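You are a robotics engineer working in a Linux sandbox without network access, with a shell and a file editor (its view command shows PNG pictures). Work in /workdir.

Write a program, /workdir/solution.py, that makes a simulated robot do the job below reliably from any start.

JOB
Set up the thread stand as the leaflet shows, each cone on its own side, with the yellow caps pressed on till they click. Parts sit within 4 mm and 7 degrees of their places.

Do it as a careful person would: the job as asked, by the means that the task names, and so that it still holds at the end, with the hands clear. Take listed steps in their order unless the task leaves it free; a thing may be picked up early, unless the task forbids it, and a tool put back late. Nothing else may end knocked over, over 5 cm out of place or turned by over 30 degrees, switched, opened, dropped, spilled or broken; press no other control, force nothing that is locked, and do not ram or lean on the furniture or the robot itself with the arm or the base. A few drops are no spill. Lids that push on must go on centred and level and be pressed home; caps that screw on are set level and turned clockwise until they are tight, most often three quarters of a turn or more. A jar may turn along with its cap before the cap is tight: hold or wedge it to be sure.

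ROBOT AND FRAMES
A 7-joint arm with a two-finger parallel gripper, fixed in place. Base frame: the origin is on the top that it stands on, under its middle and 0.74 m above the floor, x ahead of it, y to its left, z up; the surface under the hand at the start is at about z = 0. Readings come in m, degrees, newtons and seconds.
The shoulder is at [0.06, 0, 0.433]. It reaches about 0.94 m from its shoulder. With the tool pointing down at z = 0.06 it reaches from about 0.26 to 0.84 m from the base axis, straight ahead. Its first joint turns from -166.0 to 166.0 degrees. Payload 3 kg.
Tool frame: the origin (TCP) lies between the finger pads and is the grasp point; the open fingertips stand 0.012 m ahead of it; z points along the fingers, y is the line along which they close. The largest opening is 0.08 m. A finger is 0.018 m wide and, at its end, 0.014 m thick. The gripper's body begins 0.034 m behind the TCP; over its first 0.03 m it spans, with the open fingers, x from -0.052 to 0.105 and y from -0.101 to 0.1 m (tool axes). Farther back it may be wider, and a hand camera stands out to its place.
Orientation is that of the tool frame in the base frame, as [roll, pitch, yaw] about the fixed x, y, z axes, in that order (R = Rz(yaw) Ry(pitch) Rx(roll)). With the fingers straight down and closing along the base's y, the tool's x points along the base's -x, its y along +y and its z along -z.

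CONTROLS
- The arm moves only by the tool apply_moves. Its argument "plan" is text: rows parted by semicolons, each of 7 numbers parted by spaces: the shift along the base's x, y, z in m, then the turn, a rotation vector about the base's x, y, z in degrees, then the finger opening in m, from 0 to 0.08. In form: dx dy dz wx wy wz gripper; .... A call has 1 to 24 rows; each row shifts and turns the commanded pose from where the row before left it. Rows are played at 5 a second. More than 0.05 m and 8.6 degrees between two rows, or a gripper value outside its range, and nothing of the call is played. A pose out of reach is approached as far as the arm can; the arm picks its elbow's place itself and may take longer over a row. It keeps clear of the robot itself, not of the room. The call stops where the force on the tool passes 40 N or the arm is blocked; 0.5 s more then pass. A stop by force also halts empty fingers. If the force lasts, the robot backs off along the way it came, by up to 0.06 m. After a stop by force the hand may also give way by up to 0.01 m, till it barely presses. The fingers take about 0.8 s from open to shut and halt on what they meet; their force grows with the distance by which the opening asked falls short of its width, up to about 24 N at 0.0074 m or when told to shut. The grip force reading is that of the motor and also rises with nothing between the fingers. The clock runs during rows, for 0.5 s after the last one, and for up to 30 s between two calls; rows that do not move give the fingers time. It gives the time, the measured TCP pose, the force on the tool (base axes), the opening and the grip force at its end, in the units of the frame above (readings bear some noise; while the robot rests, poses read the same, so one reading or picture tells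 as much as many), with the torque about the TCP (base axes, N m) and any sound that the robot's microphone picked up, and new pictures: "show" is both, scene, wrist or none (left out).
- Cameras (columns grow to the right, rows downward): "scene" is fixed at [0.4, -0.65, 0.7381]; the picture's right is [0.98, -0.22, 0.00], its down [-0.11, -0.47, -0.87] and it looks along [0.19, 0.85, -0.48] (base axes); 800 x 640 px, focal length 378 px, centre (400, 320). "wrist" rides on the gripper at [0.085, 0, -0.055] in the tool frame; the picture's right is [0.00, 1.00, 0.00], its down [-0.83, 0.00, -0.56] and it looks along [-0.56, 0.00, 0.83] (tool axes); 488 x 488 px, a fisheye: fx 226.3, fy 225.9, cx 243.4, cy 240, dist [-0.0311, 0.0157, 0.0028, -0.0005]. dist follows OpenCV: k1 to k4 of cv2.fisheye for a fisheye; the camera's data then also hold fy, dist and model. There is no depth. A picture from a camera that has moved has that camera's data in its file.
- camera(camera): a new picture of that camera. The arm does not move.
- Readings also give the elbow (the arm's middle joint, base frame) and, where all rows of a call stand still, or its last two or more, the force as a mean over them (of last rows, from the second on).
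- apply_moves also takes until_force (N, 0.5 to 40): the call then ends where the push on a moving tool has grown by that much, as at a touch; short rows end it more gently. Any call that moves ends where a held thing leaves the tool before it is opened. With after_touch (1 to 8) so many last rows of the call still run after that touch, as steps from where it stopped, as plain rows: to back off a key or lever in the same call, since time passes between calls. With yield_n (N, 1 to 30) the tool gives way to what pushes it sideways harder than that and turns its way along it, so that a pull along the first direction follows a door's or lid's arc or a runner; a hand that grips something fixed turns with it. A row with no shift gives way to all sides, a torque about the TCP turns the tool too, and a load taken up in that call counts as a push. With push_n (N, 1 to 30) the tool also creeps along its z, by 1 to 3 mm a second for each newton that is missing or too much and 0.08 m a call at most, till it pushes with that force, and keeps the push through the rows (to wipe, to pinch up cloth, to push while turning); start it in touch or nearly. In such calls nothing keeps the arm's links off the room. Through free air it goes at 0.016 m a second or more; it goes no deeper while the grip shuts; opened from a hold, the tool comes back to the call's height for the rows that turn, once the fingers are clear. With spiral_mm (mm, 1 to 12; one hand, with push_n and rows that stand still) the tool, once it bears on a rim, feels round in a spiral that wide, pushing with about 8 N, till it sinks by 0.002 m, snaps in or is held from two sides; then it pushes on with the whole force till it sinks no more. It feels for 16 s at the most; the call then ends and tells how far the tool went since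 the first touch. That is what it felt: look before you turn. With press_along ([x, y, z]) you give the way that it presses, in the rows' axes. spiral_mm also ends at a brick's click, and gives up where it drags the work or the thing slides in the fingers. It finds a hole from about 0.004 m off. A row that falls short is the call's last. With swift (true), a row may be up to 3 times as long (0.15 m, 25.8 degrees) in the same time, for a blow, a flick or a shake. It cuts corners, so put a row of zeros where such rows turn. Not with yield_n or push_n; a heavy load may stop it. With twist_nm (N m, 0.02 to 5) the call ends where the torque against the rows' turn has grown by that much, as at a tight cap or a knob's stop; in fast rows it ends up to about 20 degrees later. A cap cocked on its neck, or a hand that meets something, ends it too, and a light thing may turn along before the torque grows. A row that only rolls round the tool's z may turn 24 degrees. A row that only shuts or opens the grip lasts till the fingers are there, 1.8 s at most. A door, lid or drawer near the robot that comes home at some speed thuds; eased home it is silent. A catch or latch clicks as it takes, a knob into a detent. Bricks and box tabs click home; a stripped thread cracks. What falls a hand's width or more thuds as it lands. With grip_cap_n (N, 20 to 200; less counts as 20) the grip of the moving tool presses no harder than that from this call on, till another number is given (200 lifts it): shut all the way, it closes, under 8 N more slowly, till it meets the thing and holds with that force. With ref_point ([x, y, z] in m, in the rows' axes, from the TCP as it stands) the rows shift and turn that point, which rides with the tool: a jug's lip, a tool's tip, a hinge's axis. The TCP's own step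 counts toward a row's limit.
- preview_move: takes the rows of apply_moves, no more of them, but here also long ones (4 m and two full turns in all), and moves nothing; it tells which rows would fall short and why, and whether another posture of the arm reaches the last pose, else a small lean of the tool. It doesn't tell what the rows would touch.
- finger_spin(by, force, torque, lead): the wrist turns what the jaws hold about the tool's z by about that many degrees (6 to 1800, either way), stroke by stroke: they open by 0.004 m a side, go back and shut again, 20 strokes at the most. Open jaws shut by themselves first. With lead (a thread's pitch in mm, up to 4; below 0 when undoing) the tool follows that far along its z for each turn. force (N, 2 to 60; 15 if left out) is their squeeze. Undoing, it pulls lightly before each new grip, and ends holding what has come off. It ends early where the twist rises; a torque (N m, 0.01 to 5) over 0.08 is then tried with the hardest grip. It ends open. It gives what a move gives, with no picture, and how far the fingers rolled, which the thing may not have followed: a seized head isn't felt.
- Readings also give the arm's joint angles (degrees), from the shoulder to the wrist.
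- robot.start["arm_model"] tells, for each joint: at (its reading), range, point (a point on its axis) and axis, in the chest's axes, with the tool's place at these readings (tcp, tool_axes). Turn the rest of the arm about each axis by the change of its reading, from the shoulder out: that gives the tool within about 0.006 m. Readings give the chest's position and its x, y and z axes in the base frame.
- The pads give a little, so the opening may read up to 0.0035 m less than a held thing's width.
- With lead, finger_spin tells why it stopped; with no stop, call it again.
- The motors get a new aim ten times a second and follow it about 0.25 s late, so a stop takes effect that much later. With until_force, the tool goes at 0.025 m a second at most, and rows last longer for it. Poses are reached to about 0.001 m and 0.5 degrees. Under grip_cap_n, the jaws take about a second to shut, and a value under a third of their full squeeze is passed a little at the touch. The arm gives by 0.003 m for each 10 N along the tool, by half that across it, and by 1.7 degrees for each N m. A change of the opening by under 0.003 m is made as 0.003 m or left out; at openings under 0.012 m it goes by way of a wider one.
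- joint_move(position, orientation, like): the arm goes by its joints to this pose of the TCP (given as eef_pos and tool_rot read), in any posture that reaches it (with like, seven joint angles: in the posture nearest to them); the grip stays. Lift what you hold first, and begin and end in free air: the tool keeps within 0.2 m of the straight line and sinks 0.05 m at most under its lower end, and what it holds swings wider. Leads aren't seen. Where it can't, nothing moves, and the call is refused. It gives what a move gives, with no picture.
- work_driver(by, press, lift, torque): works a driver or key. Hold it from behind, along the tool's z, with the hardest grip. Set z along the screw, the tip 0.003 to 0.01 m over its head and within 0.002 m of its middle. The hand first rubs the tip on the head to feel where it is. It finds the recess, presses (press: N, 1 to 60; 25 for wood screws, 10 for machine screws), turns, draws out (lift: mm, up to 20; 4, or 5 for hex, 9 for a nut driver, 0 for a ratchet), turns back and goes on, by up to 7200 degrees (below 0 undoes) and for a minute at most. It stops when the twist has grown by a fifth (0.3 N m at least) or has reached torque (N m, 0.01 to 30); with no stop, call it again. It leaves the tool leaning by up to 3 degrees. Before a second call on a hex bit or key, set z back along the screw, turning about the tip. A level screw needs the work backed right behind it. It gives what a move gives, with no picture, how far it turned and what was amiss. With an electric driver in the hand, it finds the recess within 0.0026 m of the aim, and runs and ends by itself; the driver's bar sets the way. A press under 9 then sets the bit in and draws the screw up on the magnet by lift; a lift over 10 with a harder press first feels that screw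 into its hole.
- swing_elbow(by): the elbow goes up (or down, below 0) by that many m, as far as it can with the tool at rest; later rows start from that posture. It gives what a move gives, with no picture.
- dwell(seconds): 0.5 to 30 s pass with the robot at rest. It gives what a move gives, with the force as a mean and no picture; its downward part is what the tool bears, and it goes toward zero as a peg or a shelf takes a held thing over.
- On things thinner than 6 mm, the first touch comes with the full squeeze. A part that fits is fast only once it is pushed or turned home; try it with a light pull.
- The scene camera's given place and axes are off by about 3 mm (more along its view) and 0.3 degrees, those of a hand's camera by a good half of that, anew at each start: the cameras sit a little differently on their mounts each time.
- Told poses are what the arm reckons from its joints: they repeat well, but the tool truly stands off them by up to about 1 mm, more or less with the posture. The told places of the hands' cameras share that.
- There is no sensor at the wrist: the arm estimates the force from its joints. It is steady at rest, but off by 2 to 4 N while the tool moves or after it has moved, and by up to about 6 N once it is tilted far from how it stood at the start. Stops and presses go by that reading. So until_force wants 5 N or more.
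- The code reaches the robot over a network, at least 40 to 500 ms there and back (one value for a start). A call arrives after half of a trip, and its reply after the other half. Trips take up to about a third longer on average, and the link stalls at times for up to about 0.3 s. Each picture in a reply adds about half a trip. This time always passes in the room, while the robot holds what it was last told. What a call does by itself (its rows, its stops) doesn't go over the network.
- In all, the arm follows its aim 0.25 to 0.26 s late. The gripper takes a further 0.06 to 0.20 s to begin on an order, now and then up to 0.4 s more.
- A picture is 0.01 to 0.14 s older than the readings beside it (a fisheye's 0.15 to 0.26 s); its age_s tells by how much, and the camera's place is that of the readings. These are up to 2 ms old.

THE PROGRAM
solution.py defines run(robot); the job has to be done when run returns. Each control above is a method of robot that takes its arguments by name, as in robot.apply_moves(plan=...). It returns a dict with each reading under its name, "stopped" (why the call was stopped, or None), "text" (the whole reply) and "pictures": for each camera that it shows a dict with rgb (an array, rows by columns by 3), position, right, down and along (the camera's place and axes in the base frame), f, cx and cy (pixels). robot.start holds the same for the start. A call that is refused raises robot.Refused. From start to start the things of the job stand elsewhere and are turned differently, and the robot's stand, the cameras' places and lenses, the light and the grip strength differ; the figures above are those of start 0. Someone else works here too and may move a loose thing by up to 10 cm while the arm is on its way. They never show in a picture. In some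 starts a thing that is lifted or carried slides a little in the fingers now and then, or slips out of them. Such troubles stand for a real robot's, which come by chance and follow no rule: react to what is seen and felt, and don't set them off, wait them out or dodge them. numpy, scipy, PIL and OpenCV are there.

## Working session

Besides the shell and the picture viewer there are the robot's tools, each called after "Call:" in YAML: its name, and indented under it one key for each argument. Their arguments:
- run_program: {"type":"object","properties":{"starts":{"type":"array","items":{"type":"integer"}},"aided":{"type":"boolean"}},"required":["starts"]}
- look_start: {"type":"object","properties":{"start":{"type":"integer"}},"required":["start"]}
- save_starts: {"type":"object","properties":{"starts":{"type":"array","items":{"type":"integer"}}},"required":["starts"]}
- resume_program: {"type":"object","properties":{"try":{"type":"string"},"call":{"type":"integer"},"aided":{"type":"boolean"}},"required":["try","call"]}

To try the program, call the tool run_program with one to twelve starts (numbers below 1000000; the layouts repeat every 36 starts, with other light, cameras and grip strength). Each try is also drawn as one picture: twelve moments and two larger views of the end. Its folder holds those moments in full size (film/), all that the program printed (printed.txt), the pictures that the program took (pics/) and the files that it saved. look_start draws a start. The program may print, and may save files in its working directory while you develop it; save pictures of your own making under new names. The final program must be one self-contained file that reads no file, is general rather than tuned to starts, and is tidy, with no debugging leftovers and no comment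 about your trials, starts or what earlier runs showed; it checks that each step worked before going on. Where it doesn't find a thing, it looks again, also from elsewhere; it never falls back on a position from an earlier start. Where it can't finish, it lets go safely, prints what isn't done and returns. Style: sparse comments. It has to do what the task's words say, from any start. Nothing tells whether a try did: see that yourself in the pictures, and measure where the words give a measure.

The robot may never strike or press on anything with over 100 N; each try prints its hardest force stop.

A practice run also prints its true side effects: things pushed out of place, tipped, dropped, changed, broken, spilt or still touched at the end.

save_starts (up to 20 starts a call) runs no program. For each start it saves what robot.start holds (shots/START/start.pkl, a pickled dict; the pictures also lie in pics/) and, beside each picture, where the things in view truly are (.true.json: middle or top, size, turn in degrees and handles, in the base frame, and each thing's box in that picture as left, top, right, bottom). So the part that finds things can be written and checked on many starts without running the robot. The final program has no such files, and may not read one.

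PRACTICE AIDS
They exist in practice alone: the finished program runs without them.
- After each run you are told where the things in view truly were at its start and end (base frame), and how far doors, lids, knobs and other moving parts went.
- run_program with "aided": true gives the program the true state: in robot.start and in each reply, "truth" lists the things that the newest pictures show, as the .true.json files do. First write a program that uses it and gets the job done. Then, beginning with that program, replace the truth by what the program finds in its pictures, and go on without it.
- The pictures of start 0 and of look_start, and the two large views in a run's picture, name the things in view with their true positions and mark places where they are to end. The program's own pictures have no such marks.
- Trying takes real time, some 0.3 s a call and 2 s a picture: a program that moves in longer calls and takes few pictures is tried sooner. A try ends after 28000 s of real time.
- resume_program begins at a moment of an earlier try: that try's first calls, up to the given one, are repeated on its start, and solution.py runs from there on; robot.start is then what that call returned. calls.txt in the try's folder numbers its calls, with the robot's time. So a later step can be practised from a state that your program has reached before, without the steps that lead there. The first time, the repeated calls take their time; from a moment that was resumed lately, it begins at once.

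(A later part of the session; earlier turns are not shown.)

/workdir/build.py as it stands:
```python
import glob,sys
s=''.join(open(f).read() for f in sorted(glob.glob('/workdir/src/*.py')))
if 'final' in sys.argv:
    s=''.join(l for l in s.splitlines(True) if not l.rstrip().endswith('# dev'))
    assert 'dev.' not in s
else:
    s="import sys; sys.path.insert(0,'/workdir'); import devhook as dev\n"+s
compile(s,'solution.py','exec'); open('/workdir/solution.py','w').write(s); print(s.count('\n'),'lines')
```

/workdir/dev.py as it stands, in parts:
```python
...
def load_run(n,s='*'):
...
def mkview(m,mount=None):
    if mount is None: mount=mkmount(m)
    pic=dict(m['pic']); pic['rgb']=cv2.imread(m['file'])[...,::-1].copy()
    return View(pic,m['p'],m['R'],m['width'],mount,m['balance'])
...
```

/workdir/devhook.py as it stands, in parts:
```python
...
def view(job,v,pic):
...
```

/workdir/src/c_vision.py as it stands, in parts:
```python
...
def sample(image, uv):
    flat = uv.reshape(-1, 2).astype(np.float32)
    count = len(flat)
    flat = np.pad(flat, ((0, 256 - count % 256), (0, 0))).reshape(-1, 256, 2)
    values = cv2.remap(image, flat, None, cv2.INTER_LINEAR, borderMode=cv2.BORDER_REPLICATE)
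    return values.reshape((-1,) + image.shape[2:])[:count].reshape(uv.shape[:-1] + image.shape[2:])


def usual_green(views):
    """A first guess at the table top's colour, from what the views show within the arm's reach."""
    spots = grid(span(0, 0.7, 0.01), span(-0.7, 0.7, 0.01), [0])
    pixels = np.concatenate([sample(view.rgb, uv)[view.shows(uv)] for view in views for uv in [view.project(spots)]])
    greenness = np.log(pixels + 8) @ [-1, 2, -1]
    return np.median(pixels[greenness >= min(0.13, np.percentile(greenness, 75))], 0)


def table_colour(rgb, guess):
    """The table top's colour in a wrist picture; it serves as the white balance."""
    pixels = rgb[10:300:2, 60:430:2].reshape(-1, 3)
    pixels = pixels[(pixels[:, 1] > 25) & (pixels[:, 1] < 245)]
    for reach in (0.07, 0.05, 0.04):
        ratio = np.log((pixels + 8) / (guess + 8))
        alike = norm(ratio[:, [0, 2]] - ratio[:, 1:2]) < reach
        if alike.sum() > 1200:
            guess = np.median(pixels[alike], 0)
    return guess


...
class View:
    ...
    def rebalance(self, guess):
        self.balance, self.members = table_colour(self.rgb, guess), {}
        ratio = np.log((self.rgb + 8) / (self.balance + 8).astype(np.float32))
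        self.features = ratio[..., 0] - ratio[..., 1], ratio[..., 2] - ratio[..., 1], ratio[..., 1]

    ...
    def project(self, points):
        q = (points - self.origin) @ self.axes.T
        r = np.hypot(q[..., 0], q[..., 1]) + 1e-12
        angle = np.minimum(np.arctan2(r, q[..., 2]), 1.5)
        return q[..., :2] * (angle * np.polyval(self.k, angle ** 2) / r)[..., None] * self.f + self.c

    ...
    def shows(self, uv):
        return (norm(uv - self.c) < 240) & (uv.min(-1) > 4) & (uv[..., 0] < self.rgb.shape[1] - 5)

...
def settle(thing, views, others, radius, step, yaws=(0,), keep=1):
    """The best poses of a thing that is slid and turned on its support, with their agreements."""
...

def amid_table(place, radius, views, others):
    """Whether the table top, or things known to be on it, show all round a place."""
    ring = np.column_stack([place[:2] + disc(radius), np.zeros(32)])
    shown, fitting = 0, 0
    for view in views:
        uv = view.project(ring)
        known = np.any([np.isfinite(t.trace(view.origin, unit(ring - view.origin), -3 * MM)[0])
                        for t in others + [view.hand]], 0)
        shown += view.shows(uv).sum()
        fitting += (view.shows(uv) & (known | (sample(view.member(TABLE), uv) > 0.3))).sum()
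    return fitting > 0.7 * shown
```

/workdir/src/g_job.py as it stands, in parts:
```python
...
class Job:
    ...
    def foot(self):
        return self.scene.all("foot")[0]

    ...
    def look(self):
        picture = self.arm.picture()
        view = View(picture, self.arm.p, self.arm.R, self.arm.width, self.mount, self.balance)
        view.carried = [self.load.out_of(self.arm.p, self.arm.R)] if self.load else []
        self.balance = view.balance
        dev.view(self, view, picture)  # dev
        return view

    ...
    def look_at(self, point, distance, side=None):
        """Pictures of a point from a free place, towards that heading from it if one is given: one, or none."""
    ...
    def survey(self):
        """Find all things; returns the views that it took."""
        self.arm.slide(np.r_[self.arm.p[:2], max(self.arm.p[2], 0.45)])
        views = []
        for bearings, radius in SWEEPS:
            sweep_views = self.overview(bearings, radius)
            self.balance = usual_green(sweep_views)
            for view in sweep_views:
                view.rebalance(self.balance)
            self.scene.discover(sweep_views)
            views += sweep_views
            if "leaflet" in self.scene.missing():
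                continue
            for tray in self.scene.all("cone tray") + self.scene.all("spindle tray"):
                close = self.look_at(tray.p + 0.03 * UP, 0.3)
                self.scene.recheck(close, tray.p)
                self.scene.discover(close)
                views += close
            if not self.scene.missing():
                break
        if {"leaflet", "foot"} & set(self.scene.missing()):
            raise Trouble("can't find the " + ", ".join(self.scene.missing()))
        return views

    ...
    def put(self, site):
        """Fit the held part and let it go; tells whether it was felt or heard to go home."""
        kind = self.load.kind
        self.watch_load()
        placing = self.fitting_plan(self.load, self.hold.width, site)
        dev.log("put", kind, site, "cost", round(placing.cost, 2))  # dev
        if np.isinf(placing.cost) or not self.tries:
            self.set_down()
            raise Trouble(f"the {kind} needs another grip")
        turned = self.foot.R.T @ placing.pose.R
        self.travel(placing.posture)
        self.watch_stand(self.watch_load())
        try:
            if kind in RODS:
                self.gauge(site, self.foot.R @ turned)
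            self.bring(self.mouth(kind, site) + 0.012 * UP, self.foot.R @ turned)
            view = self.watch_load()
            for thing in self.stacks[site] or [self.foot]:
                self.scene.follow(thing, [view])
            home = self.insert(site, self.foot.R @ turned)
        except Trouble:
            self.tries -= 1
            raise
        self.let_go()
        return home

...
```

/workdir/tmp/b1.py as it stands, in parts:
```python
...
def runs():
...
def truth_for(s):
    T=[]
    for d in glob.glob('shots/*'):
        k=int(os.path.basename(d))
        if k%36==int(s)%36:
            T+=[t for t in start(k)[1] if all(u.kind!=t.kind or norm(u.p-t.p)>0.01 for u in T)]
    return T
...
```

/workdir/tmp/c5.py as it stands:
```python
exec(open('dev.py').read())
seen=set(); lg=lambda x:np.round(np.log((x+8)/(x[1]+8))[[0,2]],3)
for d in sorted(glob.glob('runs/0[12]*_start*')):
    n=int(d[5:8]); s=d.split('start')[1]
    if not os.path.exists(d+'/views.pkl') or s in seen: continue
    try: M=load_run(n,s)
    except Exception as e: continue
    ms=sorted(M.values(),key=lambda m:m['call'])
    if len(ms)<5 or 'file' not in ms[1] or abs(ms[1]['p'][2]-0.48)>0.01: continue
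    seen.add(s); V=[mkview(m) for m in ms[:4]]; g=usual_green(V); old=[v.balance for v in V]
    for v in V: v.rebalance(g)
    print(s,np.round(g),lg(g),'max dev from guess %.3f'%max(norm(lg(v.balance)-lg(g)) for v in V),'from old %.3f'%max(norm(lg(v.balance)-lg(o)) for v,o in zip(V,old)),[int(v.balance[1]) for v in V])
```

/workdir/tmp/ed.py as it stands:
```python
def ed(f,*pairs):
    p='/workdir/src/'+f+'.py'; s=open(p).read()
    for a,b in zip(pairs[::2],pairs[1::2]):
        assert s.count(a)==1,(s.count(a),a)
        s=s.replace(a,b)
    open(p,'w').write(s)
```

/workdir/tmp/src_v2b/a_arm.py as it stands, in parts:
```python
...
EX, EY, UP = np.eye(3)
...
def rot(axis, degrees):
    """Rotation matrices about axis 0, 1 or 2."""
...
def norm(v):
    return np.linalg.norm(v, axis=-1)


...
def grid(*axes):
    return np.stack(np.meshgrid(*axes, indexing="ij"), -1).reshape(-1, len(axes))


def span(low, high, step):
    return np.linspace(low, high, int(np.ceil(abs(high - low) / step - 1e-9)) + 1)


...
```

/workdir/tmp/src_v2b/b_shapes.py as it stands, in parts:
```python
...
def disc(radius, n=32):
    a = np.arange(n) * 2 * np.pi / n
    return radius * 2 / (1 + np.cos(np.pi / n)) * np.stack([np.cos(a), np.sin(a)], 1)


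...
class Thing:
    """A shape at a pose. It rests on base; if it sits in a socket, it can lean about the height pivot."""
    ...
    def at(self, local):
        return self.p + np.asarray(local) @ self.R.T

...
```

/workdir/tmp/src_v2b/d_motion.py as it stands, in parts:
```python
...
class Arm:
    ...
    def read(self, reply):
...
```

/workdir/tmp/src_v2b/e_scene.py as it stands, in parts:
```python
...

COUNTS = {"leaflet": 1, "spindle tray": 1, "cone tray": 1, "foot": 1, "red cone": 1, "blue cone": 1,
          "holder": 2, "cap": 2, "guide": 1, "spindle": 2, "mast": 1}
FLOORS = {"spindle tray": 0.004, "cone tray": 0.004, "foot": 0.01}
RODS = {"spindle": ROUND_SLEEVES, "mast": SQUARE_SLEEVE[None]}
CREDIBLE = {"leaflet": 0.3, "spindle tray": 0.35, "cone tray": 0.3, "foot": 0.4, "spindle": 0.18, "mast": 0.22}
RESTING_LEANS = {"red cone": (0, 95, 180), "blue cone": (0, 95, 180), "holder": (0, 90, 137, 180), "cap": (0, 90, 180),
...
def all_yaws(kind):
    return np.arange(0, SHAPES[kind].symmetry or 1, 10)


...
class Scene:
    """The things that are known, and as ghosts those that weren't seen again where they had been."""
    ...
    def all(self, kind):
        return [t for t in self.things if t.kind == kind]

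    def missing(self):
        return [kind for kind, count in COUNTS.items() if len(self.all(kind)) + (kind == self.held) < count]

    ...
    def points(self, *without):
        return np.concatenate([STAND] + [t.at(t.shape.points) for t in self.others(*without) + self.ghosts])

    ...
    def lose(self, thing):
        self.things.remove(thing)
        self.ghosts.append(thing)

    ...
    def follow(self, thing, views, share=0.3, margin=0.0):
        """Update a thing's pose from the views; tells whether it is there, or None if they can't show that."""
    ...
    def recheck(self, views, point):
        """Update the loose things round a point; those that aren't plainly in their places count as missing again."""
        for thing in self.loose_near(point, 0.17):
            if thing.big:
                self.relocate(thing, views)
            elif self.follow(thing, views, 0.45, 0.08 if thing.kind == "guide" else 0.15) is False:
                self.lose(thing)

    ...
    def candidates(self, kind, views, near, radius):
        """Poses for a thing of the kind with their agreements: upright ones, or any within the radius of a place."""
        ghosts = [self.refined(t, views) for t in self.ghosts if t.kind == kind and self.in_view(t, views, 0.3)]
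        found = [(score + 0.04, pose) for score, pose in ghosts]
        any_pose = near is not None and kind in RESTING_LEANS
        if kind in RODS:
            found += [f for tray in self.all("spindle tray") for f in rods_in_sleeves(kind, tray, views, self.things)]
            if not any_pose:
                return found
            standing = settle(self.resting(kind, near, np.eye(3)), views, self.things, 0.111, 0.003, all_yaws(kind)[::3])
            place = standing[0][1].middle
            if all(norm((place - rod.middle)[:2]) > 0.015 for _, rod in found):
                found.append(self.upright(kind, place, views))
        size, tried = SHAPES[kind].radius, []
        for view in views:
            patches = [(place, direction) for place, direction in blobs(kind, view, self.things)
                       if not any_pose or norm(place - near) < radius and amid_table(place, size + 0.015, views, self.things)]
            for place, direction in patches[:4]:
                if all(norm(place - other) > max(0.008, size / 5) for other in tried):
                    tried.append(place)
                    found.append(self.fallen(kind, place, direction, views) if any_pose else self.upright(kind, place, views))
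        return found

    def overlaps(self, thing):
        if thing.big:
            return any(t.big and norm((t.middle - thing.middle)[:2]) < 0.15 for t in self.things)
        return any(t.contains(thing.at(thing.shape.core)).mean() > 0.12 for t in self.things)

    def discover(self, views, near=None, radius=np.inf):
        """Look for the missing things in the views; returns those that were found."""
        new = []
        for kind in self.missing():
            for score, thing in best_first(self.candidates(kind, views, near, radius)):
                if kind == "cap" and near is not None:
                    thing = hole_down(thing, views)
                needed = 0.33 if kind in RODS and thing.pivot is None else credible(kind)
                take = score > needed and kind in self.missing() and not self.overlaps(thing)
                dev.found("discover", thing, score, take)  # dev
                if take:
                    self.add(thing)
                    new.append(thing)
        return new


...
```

```bash
cd /workdir && python3 - <<'EOF'
exec(open('/workdir/tmp/ed.py').read())
ed('e_scene','''COUNTS = {"leaflet": 1, "spindle tray": 1, "cone tray": 1, "foot": 1, "red cone"''','''COUNTS = {"spindle tray": 1, "cone tray": 1, "foot": 1, "leaflet": 1, "red cone"''')
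ed('e_scene','''CREDIBLE = {"leaflet": 0.3,''','''CREDIBLE = {"leaflet": 0.5,''')
ed('e_scene','''        if kind in RODS:
            found += [f for tray''','''        for foot in self.all("foot") if kind == "leaflet" else []:
            for facing in rot(2, all_yaws(kind)):
                found += settle(Thing(kind, foot.p + facing @ (0.3 * EY), facing), views, self.things, 0.08, 0.01)
        if kind in RODS:
            found += [f for tray''')
ed('e_scene','''                       if not any_pose or norm(place - near) < radius and amid_table(place, size + 0.015, views, self.things)]''',
'''                       if not any_pose or norm(place - near) < radius
                       and amid_table(place[:2] + disc(size + 0.015), views, self.things)]''')
ed('e_scene','''    def discover(self, views''','''    def stands_free(self, thing, views):
        if kind_is_floor(thing):
            pass

    def discover(self, views''')
ed('e_scene','''    def stands_free(self, thing, views):
        if kind_is_floor(thing):
            pass

''','')
ed('e_scene','''                take = score > needed and kind in self.missing() and not self.overlaps(thing)
''','''                take = score > needed and kind in self.missing() and not self.overlaps(thing)
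                if take and kind in FLOORS:
                    take = amid_table(thing.at(1.13 * thing.shape.solids[0].edges[:, :3])[:, :2], views, self.things, 0.6)
''')
ed('c_vision','''def amid_table(place, radius, views, others):
    """Whether the table top, or things known to be on it, show all round a place."""
    ring = np.column_stack([place[:2] + disc(radius), np.zeros(32)])
''','''def amid_table(ring, views, others, share=0.7):
    """Whether the table top, or things known to be on it, show at that share of a ring's points."""
    ring = np.column_stack([ring, np.zeros(len(ring))])
''')
ed('c_vision','''    return fitting > 0.7 * shown''','''    dev.log("   amid", round(fitting / max(shown, 1), 2)) if share < 0.7 else None  # dev
    return fitting > share * shown''')
ed('g_job','''            for tray in self.scene.all("cone tray") + self.scene.all("spindle tray"):
                close = self.look_at(tray.p + 0.03 * UP, 0.3)
                self.scene.recheck(close, tray.p)
''','''            for floor in [t for t in self.scene.things if t.kind in FLOORS]:
                close = self.look_at(floor.p + 0.03 * UP, 0.3)
                self.scene.recheck(close, floor.p)
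                if self.scene.follow(floor, close) is False:
                    self.scene.lose(floor)
''')
EOF
cat > tmp/b5.py <<'EOF'
exec(open('tmp/b1.py').read().split("def one")[0])
def one(a):
    n,s=a; ms=sorted(load_run(n,s).values(),key=lambda m:m['call'])
    V=[mkview(m) for m in ms[:4]]; g=usual_green(V)
    for v in V: v.rebalance(g)
    drift=max(norm(np.log((v.balance+8)/(g+8))[[0,2]]-np.log((v.balance[1]+8)/(g[1]+8))) for v in V)
    T=truth_for(s); sc=Scene(); L=[]; A=[]
    dev.found=lambda w,t,score,take=None:L.append((t,score,take)); dev.log=lambda *a:A.append(a[1])
    t0=time.time(); sc.discover(V); out='%s t%.0f drift %.2f amid %s'%(s,time.time()-t0,drift,[float(a) for a in A])
    for t,score,take in L:
        if not take: continue
        d=min([norm((u.middle-t.middle)[:2]) for u in T if u.kind==t.kind],default=-1)
        if d>0.015 or d<0: out+=' BAD %s %.2f d%.3f'%(t.kind,score,d)
        if t.kind=='leaflet': out+=' leaf %.2f/%.2f'%(score,max([x for u,x,_ in L if u.kind=='leaflet' and norm(u.p-t.p)>0.05],default=0))
    return out+(' MISSING %s'%sc.missing() if sc.missing() else '')
if __name__=='__main__':
    with Pool(2) as p:
        for r in p.imap(one,runs()): print(r,flush=True)
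EOF
time python3 tmp/b5.py
```

```text
17 t16 drift 0.01 amid [0.8, 0.99, 0.97] leaf 0.79/0.49
3 t15 drift 0.00 amid [1.0, 0.9, 0.99] leaf 0.81/0.48 MISSING ['spindle']
0 t13 drift 0.05 amid [0.84, 0.99, 1.0] leaf 0.71/0.61
1 t18 drift 0.03 amid [0.92, 0.89, 0.99] leaf 0.75/0.46
2 t15 drift 0.01 amid [0.92, 0.93, 0.99] leaf 0.78/0.39
22 t15 drift 0.01 amid [0.98, 0.92, 0.99] leaf 0.76/0.42 MISSING ['spindle']
26 t16 drift 0.01 amid [0.81, 0.99, 0.99] BAD spindle tray 0.75 d-1.000 leaf 0.69/0.39 MISSING ['spindle']
4 t10 drift 0.09 amid [1.0, 0.94, 1.0] leaf 0.71/0.15
5 t16 drift 0.01 amid [0.86, 0.99, 1.0] leaf 0.66/0.60
8 t12 drift 0.02 amid [0.94, 0.9, 0.99] BAD cone tray 0.63 d-1.000 leaf 0.69/0.47
9 t17 drift 0.01 amid [1.0, 0.88, 0.99] leaf 0.83/0.44 MISSING ['spindle']
27 t15 drift 0.01 amid [0.99, 0.88, 1.0] BAD cone tray 0.60 d-1.000 leaf 0.85/0.48 MISSING ['spindle']
30 t17 drift 0.03 amid [0.82, 1.0, 1.0] leaf 0.68/0.61
41 t17 drift 0.02 amid [0.9, 0.99, 1.0] leaf 0.65/0.55
42 t16 drift 0.01 amid [0.83, 1.0, 0.99] leaf 0.75/0.42
6 t16 drift 0.01 amid [0.77, 0.99, 0.99] leaf 0.73/0.39
44 t15 drift 0.02 amid [0.96, 0.88, 0.99] BAD cone tray 0.56 d-1.000 leaf 0.69/0.47
45 t16 drift 0.01 amid [0.99, 0.86, 0.99] leaf 0.78/0.48 MISSING ['spindle']
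46 t16 drift 0.01 amid [0.75, 0.98, 0.99] BAD spindle tray 0.79 d-1.000 leaf 0.73/0.39
47 t17 drift 0.01 amid [0.78, 0.98, 0.95] leaf 0.72/0.38
48 t16 drift 0.01 amid [0.97, 0.82, 0.99] BAD cone tray 0.55 d-1.000 leaf 0.72/0.34
49 t15 drift 0.01 amid [0.77, 1.0, 0.98] BAD spindle tray 0.79 d-1.000 leaf 0.81/0.48
50 t16 drift 0.01 amid [0.74, 0.99, 0.99] BAD spindle tray 0.78 d-1.000 leaf 0.75/0.33
51 t16 drift 0.01 amid [1.0, 0.92, 0.99] BAD cone tray 0.59 d-1.000 leaf 0.79/0.48 MISSING ['spindle']
52 t15 drift 0.01 amid [0.74, 0.98, 0.99] leaf 0.65/0.38
53 t14 drift 0.01 amid [0.81, 0.99, 0.98] leaf 0.79/0.48
54 t16 drift 0.01 amid [0.71, 0.96, 0.89] BAD spindle tray 0.71 d-1.000 leaf 0.63/0.39
55 t16 drift 0.01 amid [0.67, 0.98, 0.98] BAD spindle tray 0.71 d-1.000 leaf 0.60/0.38
57 t16 drift 0.03 amid [1.0, 0.93, 0.99] leaf 0.91/0.44
58 t17 drift 0.01 amid [0.98, 0.92, 1.0] leaf 0.77/0.42 MISSING ['spindle']
59 t19 drift 0.01 amid [0.99, 0.89, 0.99] BAD cone tray 0.56 d-1.000 leaf 0.88/0.43 MISSING ['spindle']
60 t19 drift 0.01 amid [0.73, 0.99, 0.97] BAD spindle tray 0.75 d-1.000 leaf 0.75/0.41
61 t20 drift 0.00 amid [1.0, 0.91, 1.0] leaf 0.83/0.44 MISSING ['spindle']
123 t15 drift 0.01 amid [0.83, 0.99] BAD cone tray 0.59 d-1.000 MISSING ['spindle tray', 'leaflet', 'holder', 'cap', 'spindle', 'mast']
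16 t16 drift 0.01 amid [0.78, 0.96, 0.97] leaf 0.69/0.40
120 t18 drift 0.02 amid [0.97, 0.89, 0.99] BAD cone tray 0.58 d-1.000 leaf 0.68/0.46
124 t15 drift 0.01 amid [0.75, 0.98, 0.96] leaf 0.63/0.38
160 t17 drift 0.02 amid [0.72, 0.97, 0.99] leaf 0.68/0.37
167 t19 drift 0.00 amid [0.99, 0.91, 0.99] BAD cone tray 0.58 d-1.000 leaf 0.87/0.48 MISSING ['spindle']
170 t17 drift 0.01 amid [0.71, 0.98, 0.0, 0.96] BAD spindle tray 0.71 d-1.000 leaf 0.62/0.38
real	5m27.038s
user	10m36.104s
sys	0m3.148s
```

```bash
cd /workdir && python3 - <<'EOF'
exec(open('/workdir/tmp/ed.py').read())
ed('e_scene','views, self.things, 0.6)','views, self.things, 0.55)')
ed('c_vision','''    spots = grid(span(0, 0.7, 0.01), span(-0.7, 0.7, 0.01), [0])
''','''    spots = rot(2, span(-90, 90, 2)) @ EX * span(0.25, 0.5, 0.01)[:, None, None]
''')
ed('c_vision',"from what the views show within the arm's reach","from what the views show round the robot")
EOF
python3 tmp/c5.py | sed 's/\[.*max dev from guess//' | cut -c1-28 | sort -k2 | tail -4; grep -n "red cone" runs/032_start124/log.txt | grep -v -E "discover|calib" | head -24 | sed 's/  */ /g' | cut -c1-120
```

```text
1  0.034 from old 0.002 [92,
4  0.035 from old 0.000 [111
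41  0.035 from old 0.000 [73
57  0.068 from old 0.000 [15
59: 35.9 c11 follow red cone 0.95 err 1.6 -1.9 0.0 lean 0.0/0 
231: 251.8 c131 pick red cone cost 0.62 tilt 0.0 hold [ 0. 0. 66.] 0.066 lean 0
234: 256.3 c134 follow red cone 0.91 err 0.7 0.6 -0.1 lean 0.0/0 
240: 256.3 c134 aim red cone 0.00 err 0.7 0.6 -0.1 lean 0.0/0
242: 261.0 c136 follow red cone 0.90 err 0.5 0.6 -0.1 lean 0.0/0 
243: 261.0 c136 aim red cone 0.00 err 0.6 0.6 -0.1 lean 0.0/0
246: 264.8 c138 between red cone 0.01 err -25.4 -56.9 -0.1 lean 0.0/0
248: 266.6 c139 TROUBLE the fingers didn't close on the red cone alone [ 0.372 -0.144 0.07 ]
257: 290.3 c151 follow red cone 0.03 err -25.3 -55.0 -0.1 lean 0.0/0 DOUBT
278: 304.7 c157 pick red cone cost 0.56 tilt 0.0 hold [ 0. 0. 66.] 0.066 lean 0
281: 312.3 c160 follow red cone 0.90 err 0.5 0.4 0.2 lean 0.0/0 
288: 312.3 c160 aim red cone 0.00 err 0.5 0.4 0.2 lean 0.0/0
290: 317.0 c162 follow red cone 0.89 err 0.6 0.6 0.2 lean 0.0/0 
291: 317.0 c162 aim red cone 0.00 err 0.6 0.5 0.2 lean 0.0/0
293: 320.8 c164 between red cone 0.80 err 0.4 0.6 0.2 lean 0.0/0
296: 325.6 c167 held red cone 0.76 err 0.4 0.6 -0.1 lean 0.3/0
298: 325.6 c167 put red cone left cost 0.1
301: 331.9 c170 held red cone 0.80 err 0.0 0.1 0.4 lean 0.3/0
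309: 336.1 c172 held red cone 0.80 err -0.2 0.5 -0.0 lean 0.4/0
316: 352.2 c181 on site red cone 0.91 err -0.1 -0.1 -0.1 lean 0.8/0 -0.1
379: 416.8 c218 follow red cone 0.90 err -0.3 0.0 -0.1 lean 0.9/0 
385: 420.5 c220 follow red cone 0.89 err -0.5 -0.0 -0.1 lean 1.1/0 
450: 504.8 c269 follow red cone 0.85 err -0.3 -0.3 -0.1 lean 1.1/0 
489: 574.8 c303 follow red cone 0.74 err 0.6 -0.2 -0.1 lean 0.3/0 
```

```bash
cd /workdir && python3 tmp/c5.py | grep -E "^(57|4|41) "; python3 - <<'EOF'
exec(open('dev.py').read())
lg=lambda x:np.round(np.log((x+8)/(x[1]+8))[[0,2]],3)
for n,s in ((26,57),(26,54),(26,61),(32,160),(32,170),(29,16),(25,48),(25,47)):
    ms=sorted(load_run(n,s).values(),key=lambda m:m['call']); B=np.array([lg(m['balance']) for m in ms]); med=np.median(B,0); d=norm(B-med)
    print(s,len(ms),med,np.percentile(d,[50,90,99,100]).round(3),[m['n'] for m,x in zip(ms,d) if x>0.045][:20])
EOF
```

```text
4 [83. 93. 82.] [-0.108 -0.112] max dev from guess 0.035 from old 0.000 [111, 97, 73, 61]
41 [89. 98. 88.] [-0.091 -0.1  ] max dev from guess 0.035 from old 0.000 [73, 88, 118, 117]
57 [105. 117. 107.] [-0.103 -0.085] max dev from guess 0.068 from old 0.000 [150, 135, 103, 91]
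57 83 [-0.161 -0.062] [0.008 0.014 0.021 0.029] []
54 87 [-0.139 -0.09 ] [0.004 0.012 0.018 0.018] []
61 83 [-0.096 -0.079] [0.004 0.015 0.018 0.02 ] []
160 83 [-0.116 -0.042] [0.007 0.022 0.203 0.209] [1, 2, 3, 4, 26, 27]
170 653 [-0.151 -0.093] [0.004 0.008 0.018 0.21 ] [1, 2, 3, 4]
16 83 [-0.28   0.043] [0.004 0.01  0.019 0.023] []
48 224 [-0.166  -0.0405] [0.005 0.013 0.027 0.032] []
47 250 [-0.137 -0.073] [0.004 0.012 0.024 0.027] []
```

```bash
cd /workdir && python3 - <<'EOF'
exec(open('/workdir/tmp/ed.py').read())
ed('c_vision','''    greenness = np.log(pixels + 8) @ [-1, 2, -1]
    return np.median(pixels[greenness >= min(0.13, np.percentile(greenness, 75))], 0)
''','''    tints = np.log(pixels[::4] + 8) @ [[1, 0], [-1, -1], [0, 1]]
    alike = (norm(tints[:, None] - tints) < 0.025) & (tints.sum(1) < -0.12)
    return np.median(pixels[::4][alike[alike.sum(1).argmax()]], 0) if alike.any() else np.median(pixels, 0)
''')
ed('c_vision','''    pixels = np.concatenate([sample(view.rgb, uv)[view.shows(uv)] for view in views for uv in [view.project(spots)]])
    tints = np.log(pixels[::4] + 8)''','''    pixels = np.concatenate([sample(view.rgb, uv)[view.shows(uv)] for view in views for uv in [view.project(spots)]])
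    tints = np.log(pixels + 8)''')
ed('c_vision','np.median(pixels[::4][alike','np.median(pixels[alike')
ed('c_vision','rot(2, span(-90, 90, 2)) @ EX * span(0.25, 0.5, 0.01)','rot(2, span(-90, 90, 3)) @ EX * span(0.25, 0.55, 0.02)')
ed('g_job','''        self.balance = view.balance
''','''        self.balance = self.balance * view.balance[1] / self.balance[1]
''')
EOF
python3 tmp/c5.py | sed 's/\[.*max dev from guess//' | cut -c1-28 | sort -k2 | tail -4; python3 build.py; cp -r src tmp/src_v2c
```

```text
0  0.021 from old 0.000 [59,
44  0.024 from old 0.001 [99
8  0.026 from old 0.000 [96,
1  0.036 from old 0.002 [92,
1987 lines
```

Call:
run_program:
  starts: [170,62,63,64,65,66,67,68,69,71,72,73]
  aided: true

```text
start 170: the program ran to its end; ended at 587 s after 320 calls; force stops 0; side effects: none; picture: runs/033_start170/film.png
truly, at the start (base frame, m): thread stand foot middle [0.533, 0.155, 0.018], turned -129.0 degrees; cone spindle middle [0.848, 0.359, 0.067], turned -130.0 degrees; cone holder middle [0.747, 0.417, 0.018], turned -130.0 degrees; red thread cone middle [0.367, -0.121, 0.044], turned -126.0 degrees; cone spindle middle [0.803, 0.305, 0.067], turned -130.0 degrees; cone holder middle [0.683, 0.34, 0.018], turned -130.0 degrees; blue thread cone middle [0.432, -0.033, 0.044], turned -126.0 degrees; guide mast middle [0.759, 0.251, 0.091], turned -130.0 degrees; thread guide middle [0.297, -0.001, 0.013], turned -126.0 degrees; spindle cap middle [0.384, 0.028, 0.013], turned -126.0 degrees; spindle cap middle [0.295, -0.093, 0.013], turned -126.0 degrees; thread cone tray middle [0.343, -0.035, 0.007], turned -126.0 degrees; thread stand leaflet middle [0.739, -0.045, 0.133], turned -135.0 degrees
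truly, at the end (base frame, m): thread stand foot middle [0.533, 0.155, 0.018], turned -129.0 degrees; cone holder middle [0.484, 0.124, 0.042], turned -154.0 degrees; red thread cone middle [0.553, 0.21, 0.078], turned -57.0 degrees; cone holder middle [0.553, 0.209, 0.042], turned -138.0 degrees; blue thread cone middle [0.484, 0.124, 0.078], turned -99.0 degrees; guide mast middle [0.564, 0.13, 0.097], turned -128.0 degrees; thread guide middle [0.542, 0.147, 0.172], turned -128.0 degrees; spindle cap middle [0.553, 0.209, 0.132], turned -60.0 degrees; spindle cap middle [0.484, 0.124, 0.132], turned -118.0 degrees; thread stand leaflet middle [0.739, -0.045, 0.133], turned -135.0 degrees; thread cone tray middle [0.343, -0.035, 0.007], turned -126.0 degrees; spindle tray middle [0.749, 0.35, 0.014], turned -130.0 degrees
blue cone, right: the blue cone isn't where it was
The thread stand is set up.

start 62: the program ran to its end; ended at 586 s after 296 calls; force stops 0; side effects: none; picture: runs/033_start62/film.png
truly, at the start (base frame, m): thread stand foot middle [0.533, 0.155, 0.018], turned -129.0 degrees; cone spindle middle [0.848, 0.359, 0.067], turned -130.0 degrees; cone holder middle [0.747, 0.417, 0.018], turned -130.0 degrees; red thread cone middle [0.367, -0.121, 0.044], turned -126.0 degrees; cone spindle middle [0.803, 0.305, 0.067], turned -130.0 degrees; cone holder middle [0.683, 0.34, 0.018], turned -130.0 degrees; blue thread cone middle [0.432, -0.033, 0.044], turned -126.0 degrees; guide mast middle [0.759, 0.251, 0.091], turned -130.0 degrees; thread guide middle [0.297, -0.001, 0.013], turned -126.0 degrees; spindle cap middle [0.384, 0.028, 0.013], turned -126.0 degrees; spindle cap middle [0.295, -0.093,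 0.013], turned -126.0 degrees; thread cone tray middle [0.343, -0.035, 0.007], turned -126.0 degrees; thread stand leaflet middle [0.739, -0.045, 0.133], turned -135.0 degrees
truly, at the end (base frame, m): thread stand foot middle [0.533, 0.155, 0.018], turned -129.0 degrees; cone holder middle [0.485, 0.123, 0.042], turned -153.0 degrees; red thread cone middle [0.552, 0.209, 0.078], turned -74.0 degrees; cone holder middle [0.553, 0.209, 0.042], turned -138.0 degrees; blue thread cone middle [0.485, 0.123, 0.078], turned -105.0 degrees; guide mast middle [0.563, 0.13, 0.097], turned -127.0 degrees; thread guide middle [0.54, 0.148, 0.171], turned -127.0 degrees; spindle cap middle [0.553, 0.209, 0.132], turned -134.0 degrees; spindle cap middle [0.484, 0.123, 0.132], turned -134.0 degrees; thread stand leaflet middle [0.739, -0.045, 0.133], turned -135.0 degrees; thread cone tray middle [0.343, -0.035, 0.007], turned -126.0 degrees; spindle tray middle [0.749, 0.35, 0.014], turned -130.0 degrees
The thread stand is set up.

start 63: the program ran to its end; ended at 535 s after 302 calls; force stops 0; side effects: none; picture: runs/033_start63/film.png
truly, at the start (base frame, m): thread stand foot middle [0.532, 0.193, 0.018], turned 47.0 degrees; cone spindle middle [0.234, 0.014, 0.067], turned 42.0 degrees; cone holder middle [0.326, -0.059, 0.018], turned 42.0 degrees; red thread cone middle [0.703, 0.507, 0.044], turned 37.0 degrees; cone spindle middle [0.286, 0.06, 0.067], turned 42.0 degrees; cone holder middle [0.4, 0.008, 0.018], turned 42.0 degrees; blue thread cone middle [0.615, 0.441, 0.044], turned 37.0 degrees; guide mast middle [0.338, 0.107, 0.091], turned 42.0 degrees; thread guide middle [0.735, 0.371, 0.013], turned 37.0 degrees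; spindle cap middle [0.644, 0.369, 0.013], turned 37.0 degrees; spindle cap middle [0.764, 0.459, 0.013], turned 37.0 degrees; thread stand leaflet middle [0.316, 0.401, 0.133], turned 45.0 degrees
truly, at the end (base frame, m): thread stand foot middle [0.532, 0.193, 0.018], turned 47.0 degrees; cone holder middle [0.508, 0.141, 0.042], turned 74.0 degrees; red thread cone middle [0.509, 0.141, 0.078], turned 0.0 degrees; cone holder middle [0.583, 0.221, 0.042], turned 13.0 degrees; blue thread cone middle [0.583, 0.222, 0.078], turned 23.0 degrees; guide mast middle [0.503, 0.22, 0.097], turned 48.0 degrees; thread guide middle [0.524, 0.202, 0.172], turned 48.0 degrees; spindle cap middle [0.508, 0.141, 0.132], turned -36.0 degrees; spindle cap middle [0.583, 0.221, 0.132], turned -140.0 degrees; thread stand leaflet middle [0.316, 0.401, 0.133], turned 45.0 degrees; thread cone tray middle [0.701, 0.418, 0.007], turned 37.0 degrees; spindle tray middle [0.333, 0.008, 0.014], turned 42.0 degrees
guide, back: the guide isn't where it was
The thread stand is set up.

start 64: the program ran to its end; ended at 490 s after 292 calls; force stops 0; side effects: none; picture: runs/033_start64/film.png
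truly, at the start (base frame, m): thread stand foot middle [0.489, 0.234, 0.018], turned -138.0 degrees; cone spindle middle [0.796, 0.357, 0.067], turned -135.0 degrees; cone holder middle [0.701, 0.425, 0.018], turned -135.0 degrees; red thread cone middle [0.366, -0.072, 0.044], turned -120.0 degrees; cone spindle middle [0.747, 0.308, 0.067], turned -135.0 degrees; cone holder middle [0.63, 0.354, 0.018], turned -135.0 degrees; blue thread cone middle [0.421, 0.023, 0.044], turned -120.0 degrees; guide mast middle [0.697, 0.258, 0.091], turned -135.0 degrees; thread guide middle [0.283, 0.039, 0.013], turned -120.0 degrees; spindle cap middle [0.366, 0.078, 0.013], turned -120.0 degrees; spindle cap middle [0.291, -0.052, 0.013], turned -120.0 degrees; thread stand leaflet middle [0.703, -0.01, 0.133], turned -135.0 degrees; thread cone tray middle [0.333, 0.01, 0.007], turned -120.0 degrees
truly, at the end (base frame, m): thread stand foot middle [0.489, 0.234, 0.018], turned -138.0 degrees; cone holder middle [0.437, 0.21, 0.042], turned -153.0 degrees; red thread cone middle [0.518, 0.284, 0.078], turned -78.0 degrees; cone holder middle [0.518, 0.284, 0.042], turned -139.0 degrees; blue thread cone middle [0.437, 0.21, 0.078], turned -93.0 degrees; guide mast middle [0.516, 0.205, 0.097], turned -136.0 degrees; thread guide middle [0.496, 0.226, 0.171], turned -136.0 degrees; spindle cap middle [0.518, 0.284, 0.132], turned -108.0 degrees; spindle cap middle [0.437, 0.21, 0.132], turned 27.0 degrees; spindle tray middle [0.697, 0.357, 0.014], turned -135.0 degrees; thread cone tray middle [0.333, 0.01, 0.007], turned -120.0 degrees; thread stand leaflet middle [0.703, -0.01, 0.133], turned -135.0 degrees
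The thread stand is set up.

start 65: the program ran to its end; ended at 634 s after 321 calls; force stops 0; side effects: none; picture: runs/033_start65/film.png
truly, at the start (base frame, m): thread stand foot middle [0.515, 0.111, 0.018], turned 48.0 degrees; cone spindle middle [0.229, -0.118, 0.067], turned 71.0 degrees; cone holder middle [0.344, -0.136, 0.018], turned 71.0 degrees; red thread cone middle [0.713, 0.395, 0.044], turned 35.0 degrees; cone spindle middle [0.252, -0.051, 0.067], turned 71.0 degrees; cone holder middle [0.377, -0.042, 0.018], turned 71.0 degrees; blue thread cone middle [0.623, 0.331, 0.044], turned 35.0 degrees; guide mast middle [0.275, 0.015, 0.091], turned 71.0 degrees; thread guide middle [0.742, 0.258, 0.013], turned 35.0 degrees; spindle cap middle [0.65, 0.258, 0.013], turned 35.0 degrees; spindle cap middle [0.773, 0.345, 0.013], turned 35.0 degrees; spindle tray middle [0.318, -0.074, 0.014], turned 71.0 degrees
truly, at the end (base frame, m): thread stand foot middle [0.515, 0.111, 0.018], turned 48.0 degrees; cone holder middle [0.566, 0.14, 0.042], turned 109.0 degrees; red thread cone middle [0.493, 0.058, 0.078], turned 24.0 degrees; cone holder middle [0.492, 0.058, 0.042], turned 135.0 degrees; blue thread cone middle [0.567, 0.14, 0.078], turned 24.0 degrees; guide mast middle [0.487, 0.137, 0.097], turned 139.0 degrees; thread guide middle [0.509, 0.118, 0.171], turned 49.0 degrees; spindle cap middle [0.492, 0.058, 0.132], turned 39.0 degrees; spindle cap middle [0.566, 0.14, 0.132], turned 23.0 degrees; thread stand leaflet middle [0.322, 0.329, 0.133], turned 45.0 degrees; thread cone tray middle [0.709, 0.306, 0.007], turned 35.0 degrees; spindle tray middle [0.318, -0.074, 0.014], turned 71.0 degrees
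holder, right: the holder isn't where it was
The thread stand is set up.

start 66: the program ran to its end; ended at 565 s after 288 calls; force stops 0; side effects: none; picture: runs/033_start66/film.png
truly, at the start (base frame, m): thread stand foot middle [0.266, 0.396, 0.018], turned -99.0 degrees; cone spindle middle [0.336, 0.726, 0.067], turned -85.0 degrees; cone holder middle [0.224, 0.696, 0.018], turned -85.0 degrees; red thread cone middle [0.337, 0.062, 0.044], turned -92.0 degrees; cone spindle middle [0.343, 0.657, 0.067], turned -85.0 degrees; cone holder middle [0.232, 0.597, 0.018], turned -85.0 degrees; blue thread cone middle [0.341, 0.172, 0.044], turned -92.0 degrees; guide mast middle [0.349, 0.587, 0.091], turned -85.0 degrees; thread guide middle [0.211, 0.121, 0.013], turned -92.0 degrees; spindle cap middle [0.266, 0.194, 0.013], turned -92.0 degrees; spindle cap middle [0.262, 0.044, 0.013], turned -92.0 degrees; thread stand leaflet middle [0.555, 0.39, 0.133], turned -90.0 degrees; thread cone tray middle [0.269, 0.119, 0.007], turned -92.0 degrees
truly, at the end (base frame, m): thread stand foot middle [0.266, 0.396, 0.018], turned -99.0 degrees; cone holder middle [0.24, 0.345, 0.042], turned -110.0 degrees; red thread cone middle [0.257, 0.454, 0.078], turned -42.0 degrees; cone holder middle [0.257, 0.454, 0.042], turned -94.0 degrees; blue thread cone middle [0.241, 0.345, 0.078], turned -60.0 degrees; guide mast middle [0.305, 0.39, 0.097], turned -99.0 degrees; thread guide middle [0.278, 0.394, 0.172], turned -99.0 degrees; spindle cap middle [0.257, 0.454, 0.132], turned -86.0 degrees; spindle cap middle [0.24, 0.345, 0.132], turned -100.0 degrees; thread stand leaflet middle [0.555, 0.39, 0.133], turned -90.0 degrees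; spindle tray middle [0.273, 0.651, 0.014], turned -85.0 degrees; thread cone tray middle [0.269, 0.119, 0.007], turned -92.0 degrees
The thread stand is set up.

start 67: the program ran to its end; ended at 601 s after 302 calls; force stops 0; side effects: none; picture: runs/033_start67/film.png
truly, at the start (base frame, m): thread stand foot middle [0.497, -0.269, 0.018], turned -168.0 degrees; cone spindle middle [0.829, -0.371, 0.067], turned 169.0 degrees; cone holder middle [0.831, -0.254, 0.018], turned 169.0 degrees; red thread cone middle [0.177, -0.356, 0.044], turned -162.0 degrees; cone spindle middle [0.76, -0.358, 0.067], turned 169.0 degrees; cone holder middle [0.732, -0.236, 0.018], turned 169.0 degrees; blue thread cone middle [0.281, -0.322, 0.044], turned -162.0 degrees; guide mast middle [0.691, -0.345, 0.091], turned 169.0 degrees; thread guide middle [0.189, -0.217, 0.013], turned -162.0 degrees; spindle cap middle [0.277, -0.244, 0.013], turned -162.0 degrees; spindle cap middle [0.134, -0.291, 0.013], turned -162.0 degrees; spindle tray middle [0.773, -0.289, 0.014], turned 169.0 degrees; thread cone tray middle [0.207, -0.272, 0.007], turned -162.0 degrees; thread stand leaflet middle [0.466, -0.56, 0.133], turned -180.0 degrees
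truly, at the end (base frame, m): thread stand foot middle [0.497, -0.269, 0.018], turned -168.0 degrees; cone holder middle [0.44, -0.263, 0.042], turned 151.0 degrees; red thread cone middle [0.549, -0.241, 0.078], turned -106.0 degrees; cone holder middle [0.548, -0.241, 0.042], turned 165.0 degrees; blue thread cone middle [0.44, -0.263, 0.078], turned -136.0 degrees; guide mast middle [0.505, -0.307, 0.097], turned 102.0 degrees; thread guide middle [0.498, -0.278, 0.171], turned -168.0 degrees; spindle cap middle [0.548, -0.241, 0.132], turned -135.0 degrees; spindle cap middle [0.44, -0.263, 0.132], turned -135.0 degrees; thread stand leaflet middle [0.466, -0.56, 0.133], turned -180.0 degrees; spindle tray middle [0.773, -0.289, 0.014], turned 169.0 degrees; thread cone tray middle [0.207, -0.272, 0.007], turned -162.0 degrees
The thread stand is set up.

start 68: the program ran to its end; ended at 548 s after 300 calls; force stops 0; side effects: none; picture: runs/033_start68/film.png
truly, at the start (base frame, m): thread stand foot middle [0.47, 0.181, 0.018], turned -136.0 degrees; cone spindle middle [0.758, 0.327, 0.067], turned -149.0 degrees; cone holder middle [0.682, 0.415, 0.018], turned -149.0 degrees; red thread cone middle [0.324, -0.081, 0.044], turned -131.0 degrees; cone spindle middle [0.699, 0.291, 0.067], turned -149.0 degrees; cone holder middle [0.596, 0.363, 0.018], turned -149.0 degrees; blue thread cone middle [0.396, 0.003, 0.044], turned -131.0 degrees; guide mast middle [0.639, 0.255, 0.091], turned -149.0 degrees; thread guide middle [0.264, 0.044, 0.013], turned -131.0 degrees; spindle cap middle [0.353, 0.067, 0.013], turned -131.0 degrees; spindle cap middle [0.255, -0.047, 0.013], turned -131.0 degrees; thread stand leaflet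 middle [0.668, -0.046, 0.133], turned -135.0 degrees; thread cone tray middle [0.307, 0.007, 0.007], turned -131.0 degrees
truly, at the end (base frame, m): thread stand foot middle [0.47, 0.181, 0.018], turned -136.0 degrees; cone holder middle [0.419, 0.156, 0.042], turned -165.0 degrees; red thread cone middle [0.497, 0.232, 0.078], turned -87.0 degrees; cone holder middle [0.498, 0.232, 0.042], turned -150.0 degrees; blue thread cone middle [0.419, 0.156, 0.078], turned -103.0 degrees; guide mast middle [0.498, 0.153, 0.097], turned -138.0 degrees; thread guide middle [0.48, 0.173, 0.172], turned -138.0 degrees; spindle cap middle [0.498, 0.233, 0.132], turned -100.0 degrees; spindle cap middle [0.419, 0.156, 0.132], turned -132.0 degrees; thread stand leaflet middle [0.668, -0.046, 0.133], turned -135.0 degrees; spindle tray middle [0.662, 0.351, 0.014], turned -149.0 degrees; thread cone tray middle [0.307, 0.007, 0.007], turned -131.0 degrees
The thread stand is set up.

start 69: the program ran to its end; ended at 480 s after 286 calls; force stops 0; side effects: none; picture: runs/033_start69/film.png
truly, at the start (base frame, m): thread stand foot middle [0.284, 0.396, 0.018], turned -86.0 degrees; cone spindle middle [0.336, 0.749, 0.067], turned -72.0 degrees; cone holder middle [0.232, 0.695, 0.018], turned -72.0 degrees; red thread cone middle [0.35, 0.062, 0.044], turned -99.0 degrees; cone spindle middle [0.357, 0.682, 0.067], turned -72.0 degrees; cone holder middle [0.263, 0.6, 0.018], turned -72.0 degrees; blue thread cone middle [0.368, 0.17, 0.044], turned -99.0 degrees; guide mast middle [0.378, 0.616, 0.091], turned -72.0 degrees; thread guide middle [0.233, 0.137, 0.013], turned -99.0 degrees; spindle cap middle [0.298, 0.202, 0.013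], turned -99.0 degrees; spindle cap middle [0.273, 0.054, 0.013], turned -99.0 degrees
truly, at the end (base frame, m): thread stand foot middle [0.284, 0.396, 0.018], turned -86.0 degrees; cone holder middle [0.27, 0.339, 0.042], turned -97.0 degrees; red thread cone middle [0.261, 0.449, 0.078], turned -94.0 degrees; cone holder middle [0.262, 0.449, 0.042], turned -97.0 degrees; blue thread cone middle [0.27, 0.34, 0.078], turned -96.0 degrees; guide mast middle [0.324, 0.398, 0.097], turned -86.0 degrees; thread guide middle [0.296, 0.396, 0.172], turned -86.0 degrees; spindle cap middle [0.262, 0.449, 0.132], turned -156.0 degrees; spindle cap middle [0.27, 0.339, 0.132], turned -111.0 degrees; thread stand leaflet middle [0.555, 0.39, 0.133], turned -90.0 degrees; spindle tray middle [0.29, 0.661, 0.014], turned -72.0 degrees; thread cone tray middle [0.29, 0.127, 0.007], turned -99.0 degrees
The thread stand is set up.

start 71: the program ran to its end; ended at 571 s after 316 calls; force stops 0; side effects: none; picture: runs/033_start71/film.png
truly, at the start (base frame, m): thread stand foot middle [0.393, -0.261, 0.018], turned -164.0 degrees; cone spindle middle [0.707, -0.382, 0.067], turned 160.0 degrees; cone holder middle [0.727, -0.267, 0.018], turned 160.0 degrees; red thread cone middle [0.06, -0.372, 0.044], turned 177.0 degrees; cone spindle middle [0.641, -0.359, 0.067], turned 160.0 degrees; cone holder middle [0.633, -0.233, 0.018], turned 160.0 degrees; blue thread cone middle [0.17, -0.379, 0.044], turned 177.0 degrees; guide mast middle [0.575, -0.335, 0.091], turned 160.0 degrees; thread guide middle [0.123, -0.248, 0.013], turned 177.0 degrees; spindle cap middle [0.194, -0.305, 0.013], turned 177.0 degrees; spindle cap middle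 [0.045, -0.296, 0.013], turned 177.0 degrees; thread stand leaflet middle [0.39, -0.555, 0.133], turned 180.0 degrees; thread cone tray middle [0.119, -0.306, 0.007], turned 177.0 degrees
truly, at the end (base frame, m): thread stand foot middle [0.393, -0.261, 0.018], turned -164.0 degrees; cone holder middle [0.335, -0.259, 0.042], turned 134.0 degrees; red thread cone middle [0.441, -0.229, 0.078], turned -122.0 degrees; cone holder middle [0.441, -0.228, 0.042], turned 161.0 degrees; blue thread cone middle [0.336, -0.26, 0.078], turned -153.0 degrees; guide mast middle [0.404, -0.299, 0.097], turned -164.0 degrees; thread guide middle [0.397, -0.273, 0.172], turned -164.0 degrees; spindle cap middle [0.441, -0.228, 0.132], turned 177.0 degrees; spindle cap middle [0.335, -0.259, 0.132], turned 163.0 degrees; thread stand leaflet middle [0.39, -0.555, 0.133], turned 180.0 degrees; spindle tray middle [0.665, -0.293, 0.014], turned 160.0 degrees; thread cone tray middle [0.119, -0.305, 0.007], turned 177.0 degrees
guide, back: the guide isn't where it was
The thread stand is set up.

start 72: the program ran to its end; ended at 480 s after 291 calls; force stops 0; side effects: none; picture: runs/033_start72/film.png
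truly, at the start (base frame, m): thread stand foot middle [0.226, 0.394, 0.018], turned -91.0 degrees; cone spindle middle [0.37, 0.712, 0.067], turned -107.0 degrees; cone holder middle [0.254, 0.726, 0.018], turned -107.0 degrees; red thread cone middle [0.374, 0.085, 0.044], turned -78.0 degrees; cone spindle middle [0.35, 0.645, 0.067], turned -107.0 degrees; cone holder middle [0.225, 0.63, 0.018], turned -107.0 degrees; blue thread cone middle [0.35, 0.192, 0.044], turned -78.0 degrees; guide mast middle [0.33, 0.578, 0.091], turned -107.0 degrees; thread guide middle [0.237, 0.111, 0.013], turned -78.0 degrees; spindle cap middle [0.273, 0.196, 0.013], turned -78.0 degrees; spindle cap middle [0.305, 0.049, 0.013], turned -78.0 degrees
truly, at the end (base frame, m): thread stand foot middle [0.226, 0.394, 0.018], turned -91.0 degrees; cone holder middle [0.207, 0.34, 0.042], turned -108.0 degrees; red thread cone middle [0.21, 0.449, 0.078], turned -4.0 degrees; cone holder middle [0.21, 0.449, 0.042], turned -108.0 degrees; blue thread cone middle [0.207, 0.34, 0.078], turned -50.0 degrees; guide mast middle [0.266, 0.393, 0.097], turned -92.0 degrees; thread guide middle [0.238, 0.394, 0.172], turned -92.0 degrees; spindle cap middle [0.21, 0.449, 0.132], turned -109.0 degrees; spindle cap middle [0.207, 0.34, 0.132], turned 70.0 degrees; thread stand leaflet middle [0.555, 0.39, 0.133], turned -90.0 degrees; spindle tray middle [0.283, 0.665, 0.014], turned -107.0 degrees; thread cone tray middle [0.294, 0.124, 0.007], turned -78.0 degrees
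The thread stand is set up.

start 73: the program ran to its end; ended at 552 s after 309 calls; force stops 0; side effects: none; picture: runs/033_start73/film.png
truly, at the start (base frame, m): thread stand foot middle [0.511, 0.242, 0.018], turned -13.0 degrees; cone spindle middle [0.194, 0.376, 0.067], turned -6.0 degrees; cone holder middle [0.202, 0.259, 0.018], turned -6.0 degrees; red thread cone middle [0.82, 0.338, 0.044], turned 14.0 degrees; cone spindle middle [0.264, 0.369, 0.067], turned -6.0 degrees; cone holder middle [0.302, 0.249, 0.018], turned -6.0 degrees; blue thread cone middle [0.713, 0.311, 0.044], turned 14.0 degrees; guide mast middle [0.334, 0.361, 0.091], turned -6.0 degrees; thread guide middle [0.798, 0.201, 0.013], turned 14.0 degrees; spindle cap middle [0.712, 0.233, 0.013], turned 14.0 degrees; spindle cap middle [0.857, 0.27, 0.013], turned 14.0 degrees; thread cone tray middle [0.783, 0.257, 0.007], turned 14.0 degrees
truly, at the end (base frame, m): thread stand foot middle [0.511, 0.242, 0.018], turned -13.0 degrees; cone holder middle [0.561, 0.212, 0.042], turned -53.0 degrees; red thread cone middle [0.454, 0.237, 0.078], turned 167.0 degrees; cone holder middle [0.454, 0.237, 0.042], turned -19.0 degrees; blue thread cone middle [0.56, 0.212, 0.078], turned -14.0 degrees; guide mast middle [0.521, 0.281, 0.097], turned -12.0 degrees; thread guide middle [0.515, 0.253, 0.172], turned -12.0 degrees; spindle cap middle [0.454, 0.237, 0.132], turned 16.0 degrees; spindle cap middle [0.561, 0.212, 0.132], turned -104.0 degrees; thread stand leaflet middle [0.51, 0.555, 0.133], turned 0.0 degrees; thread cone tray middle [0.783, 0.257, 0.007], turned 14.0 degrees; spindle tray middle [0.257, 0.299, 0.014], turned -6.0 degrees
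holder, right: the holder isn't where it was
The thread stand is set up.
```

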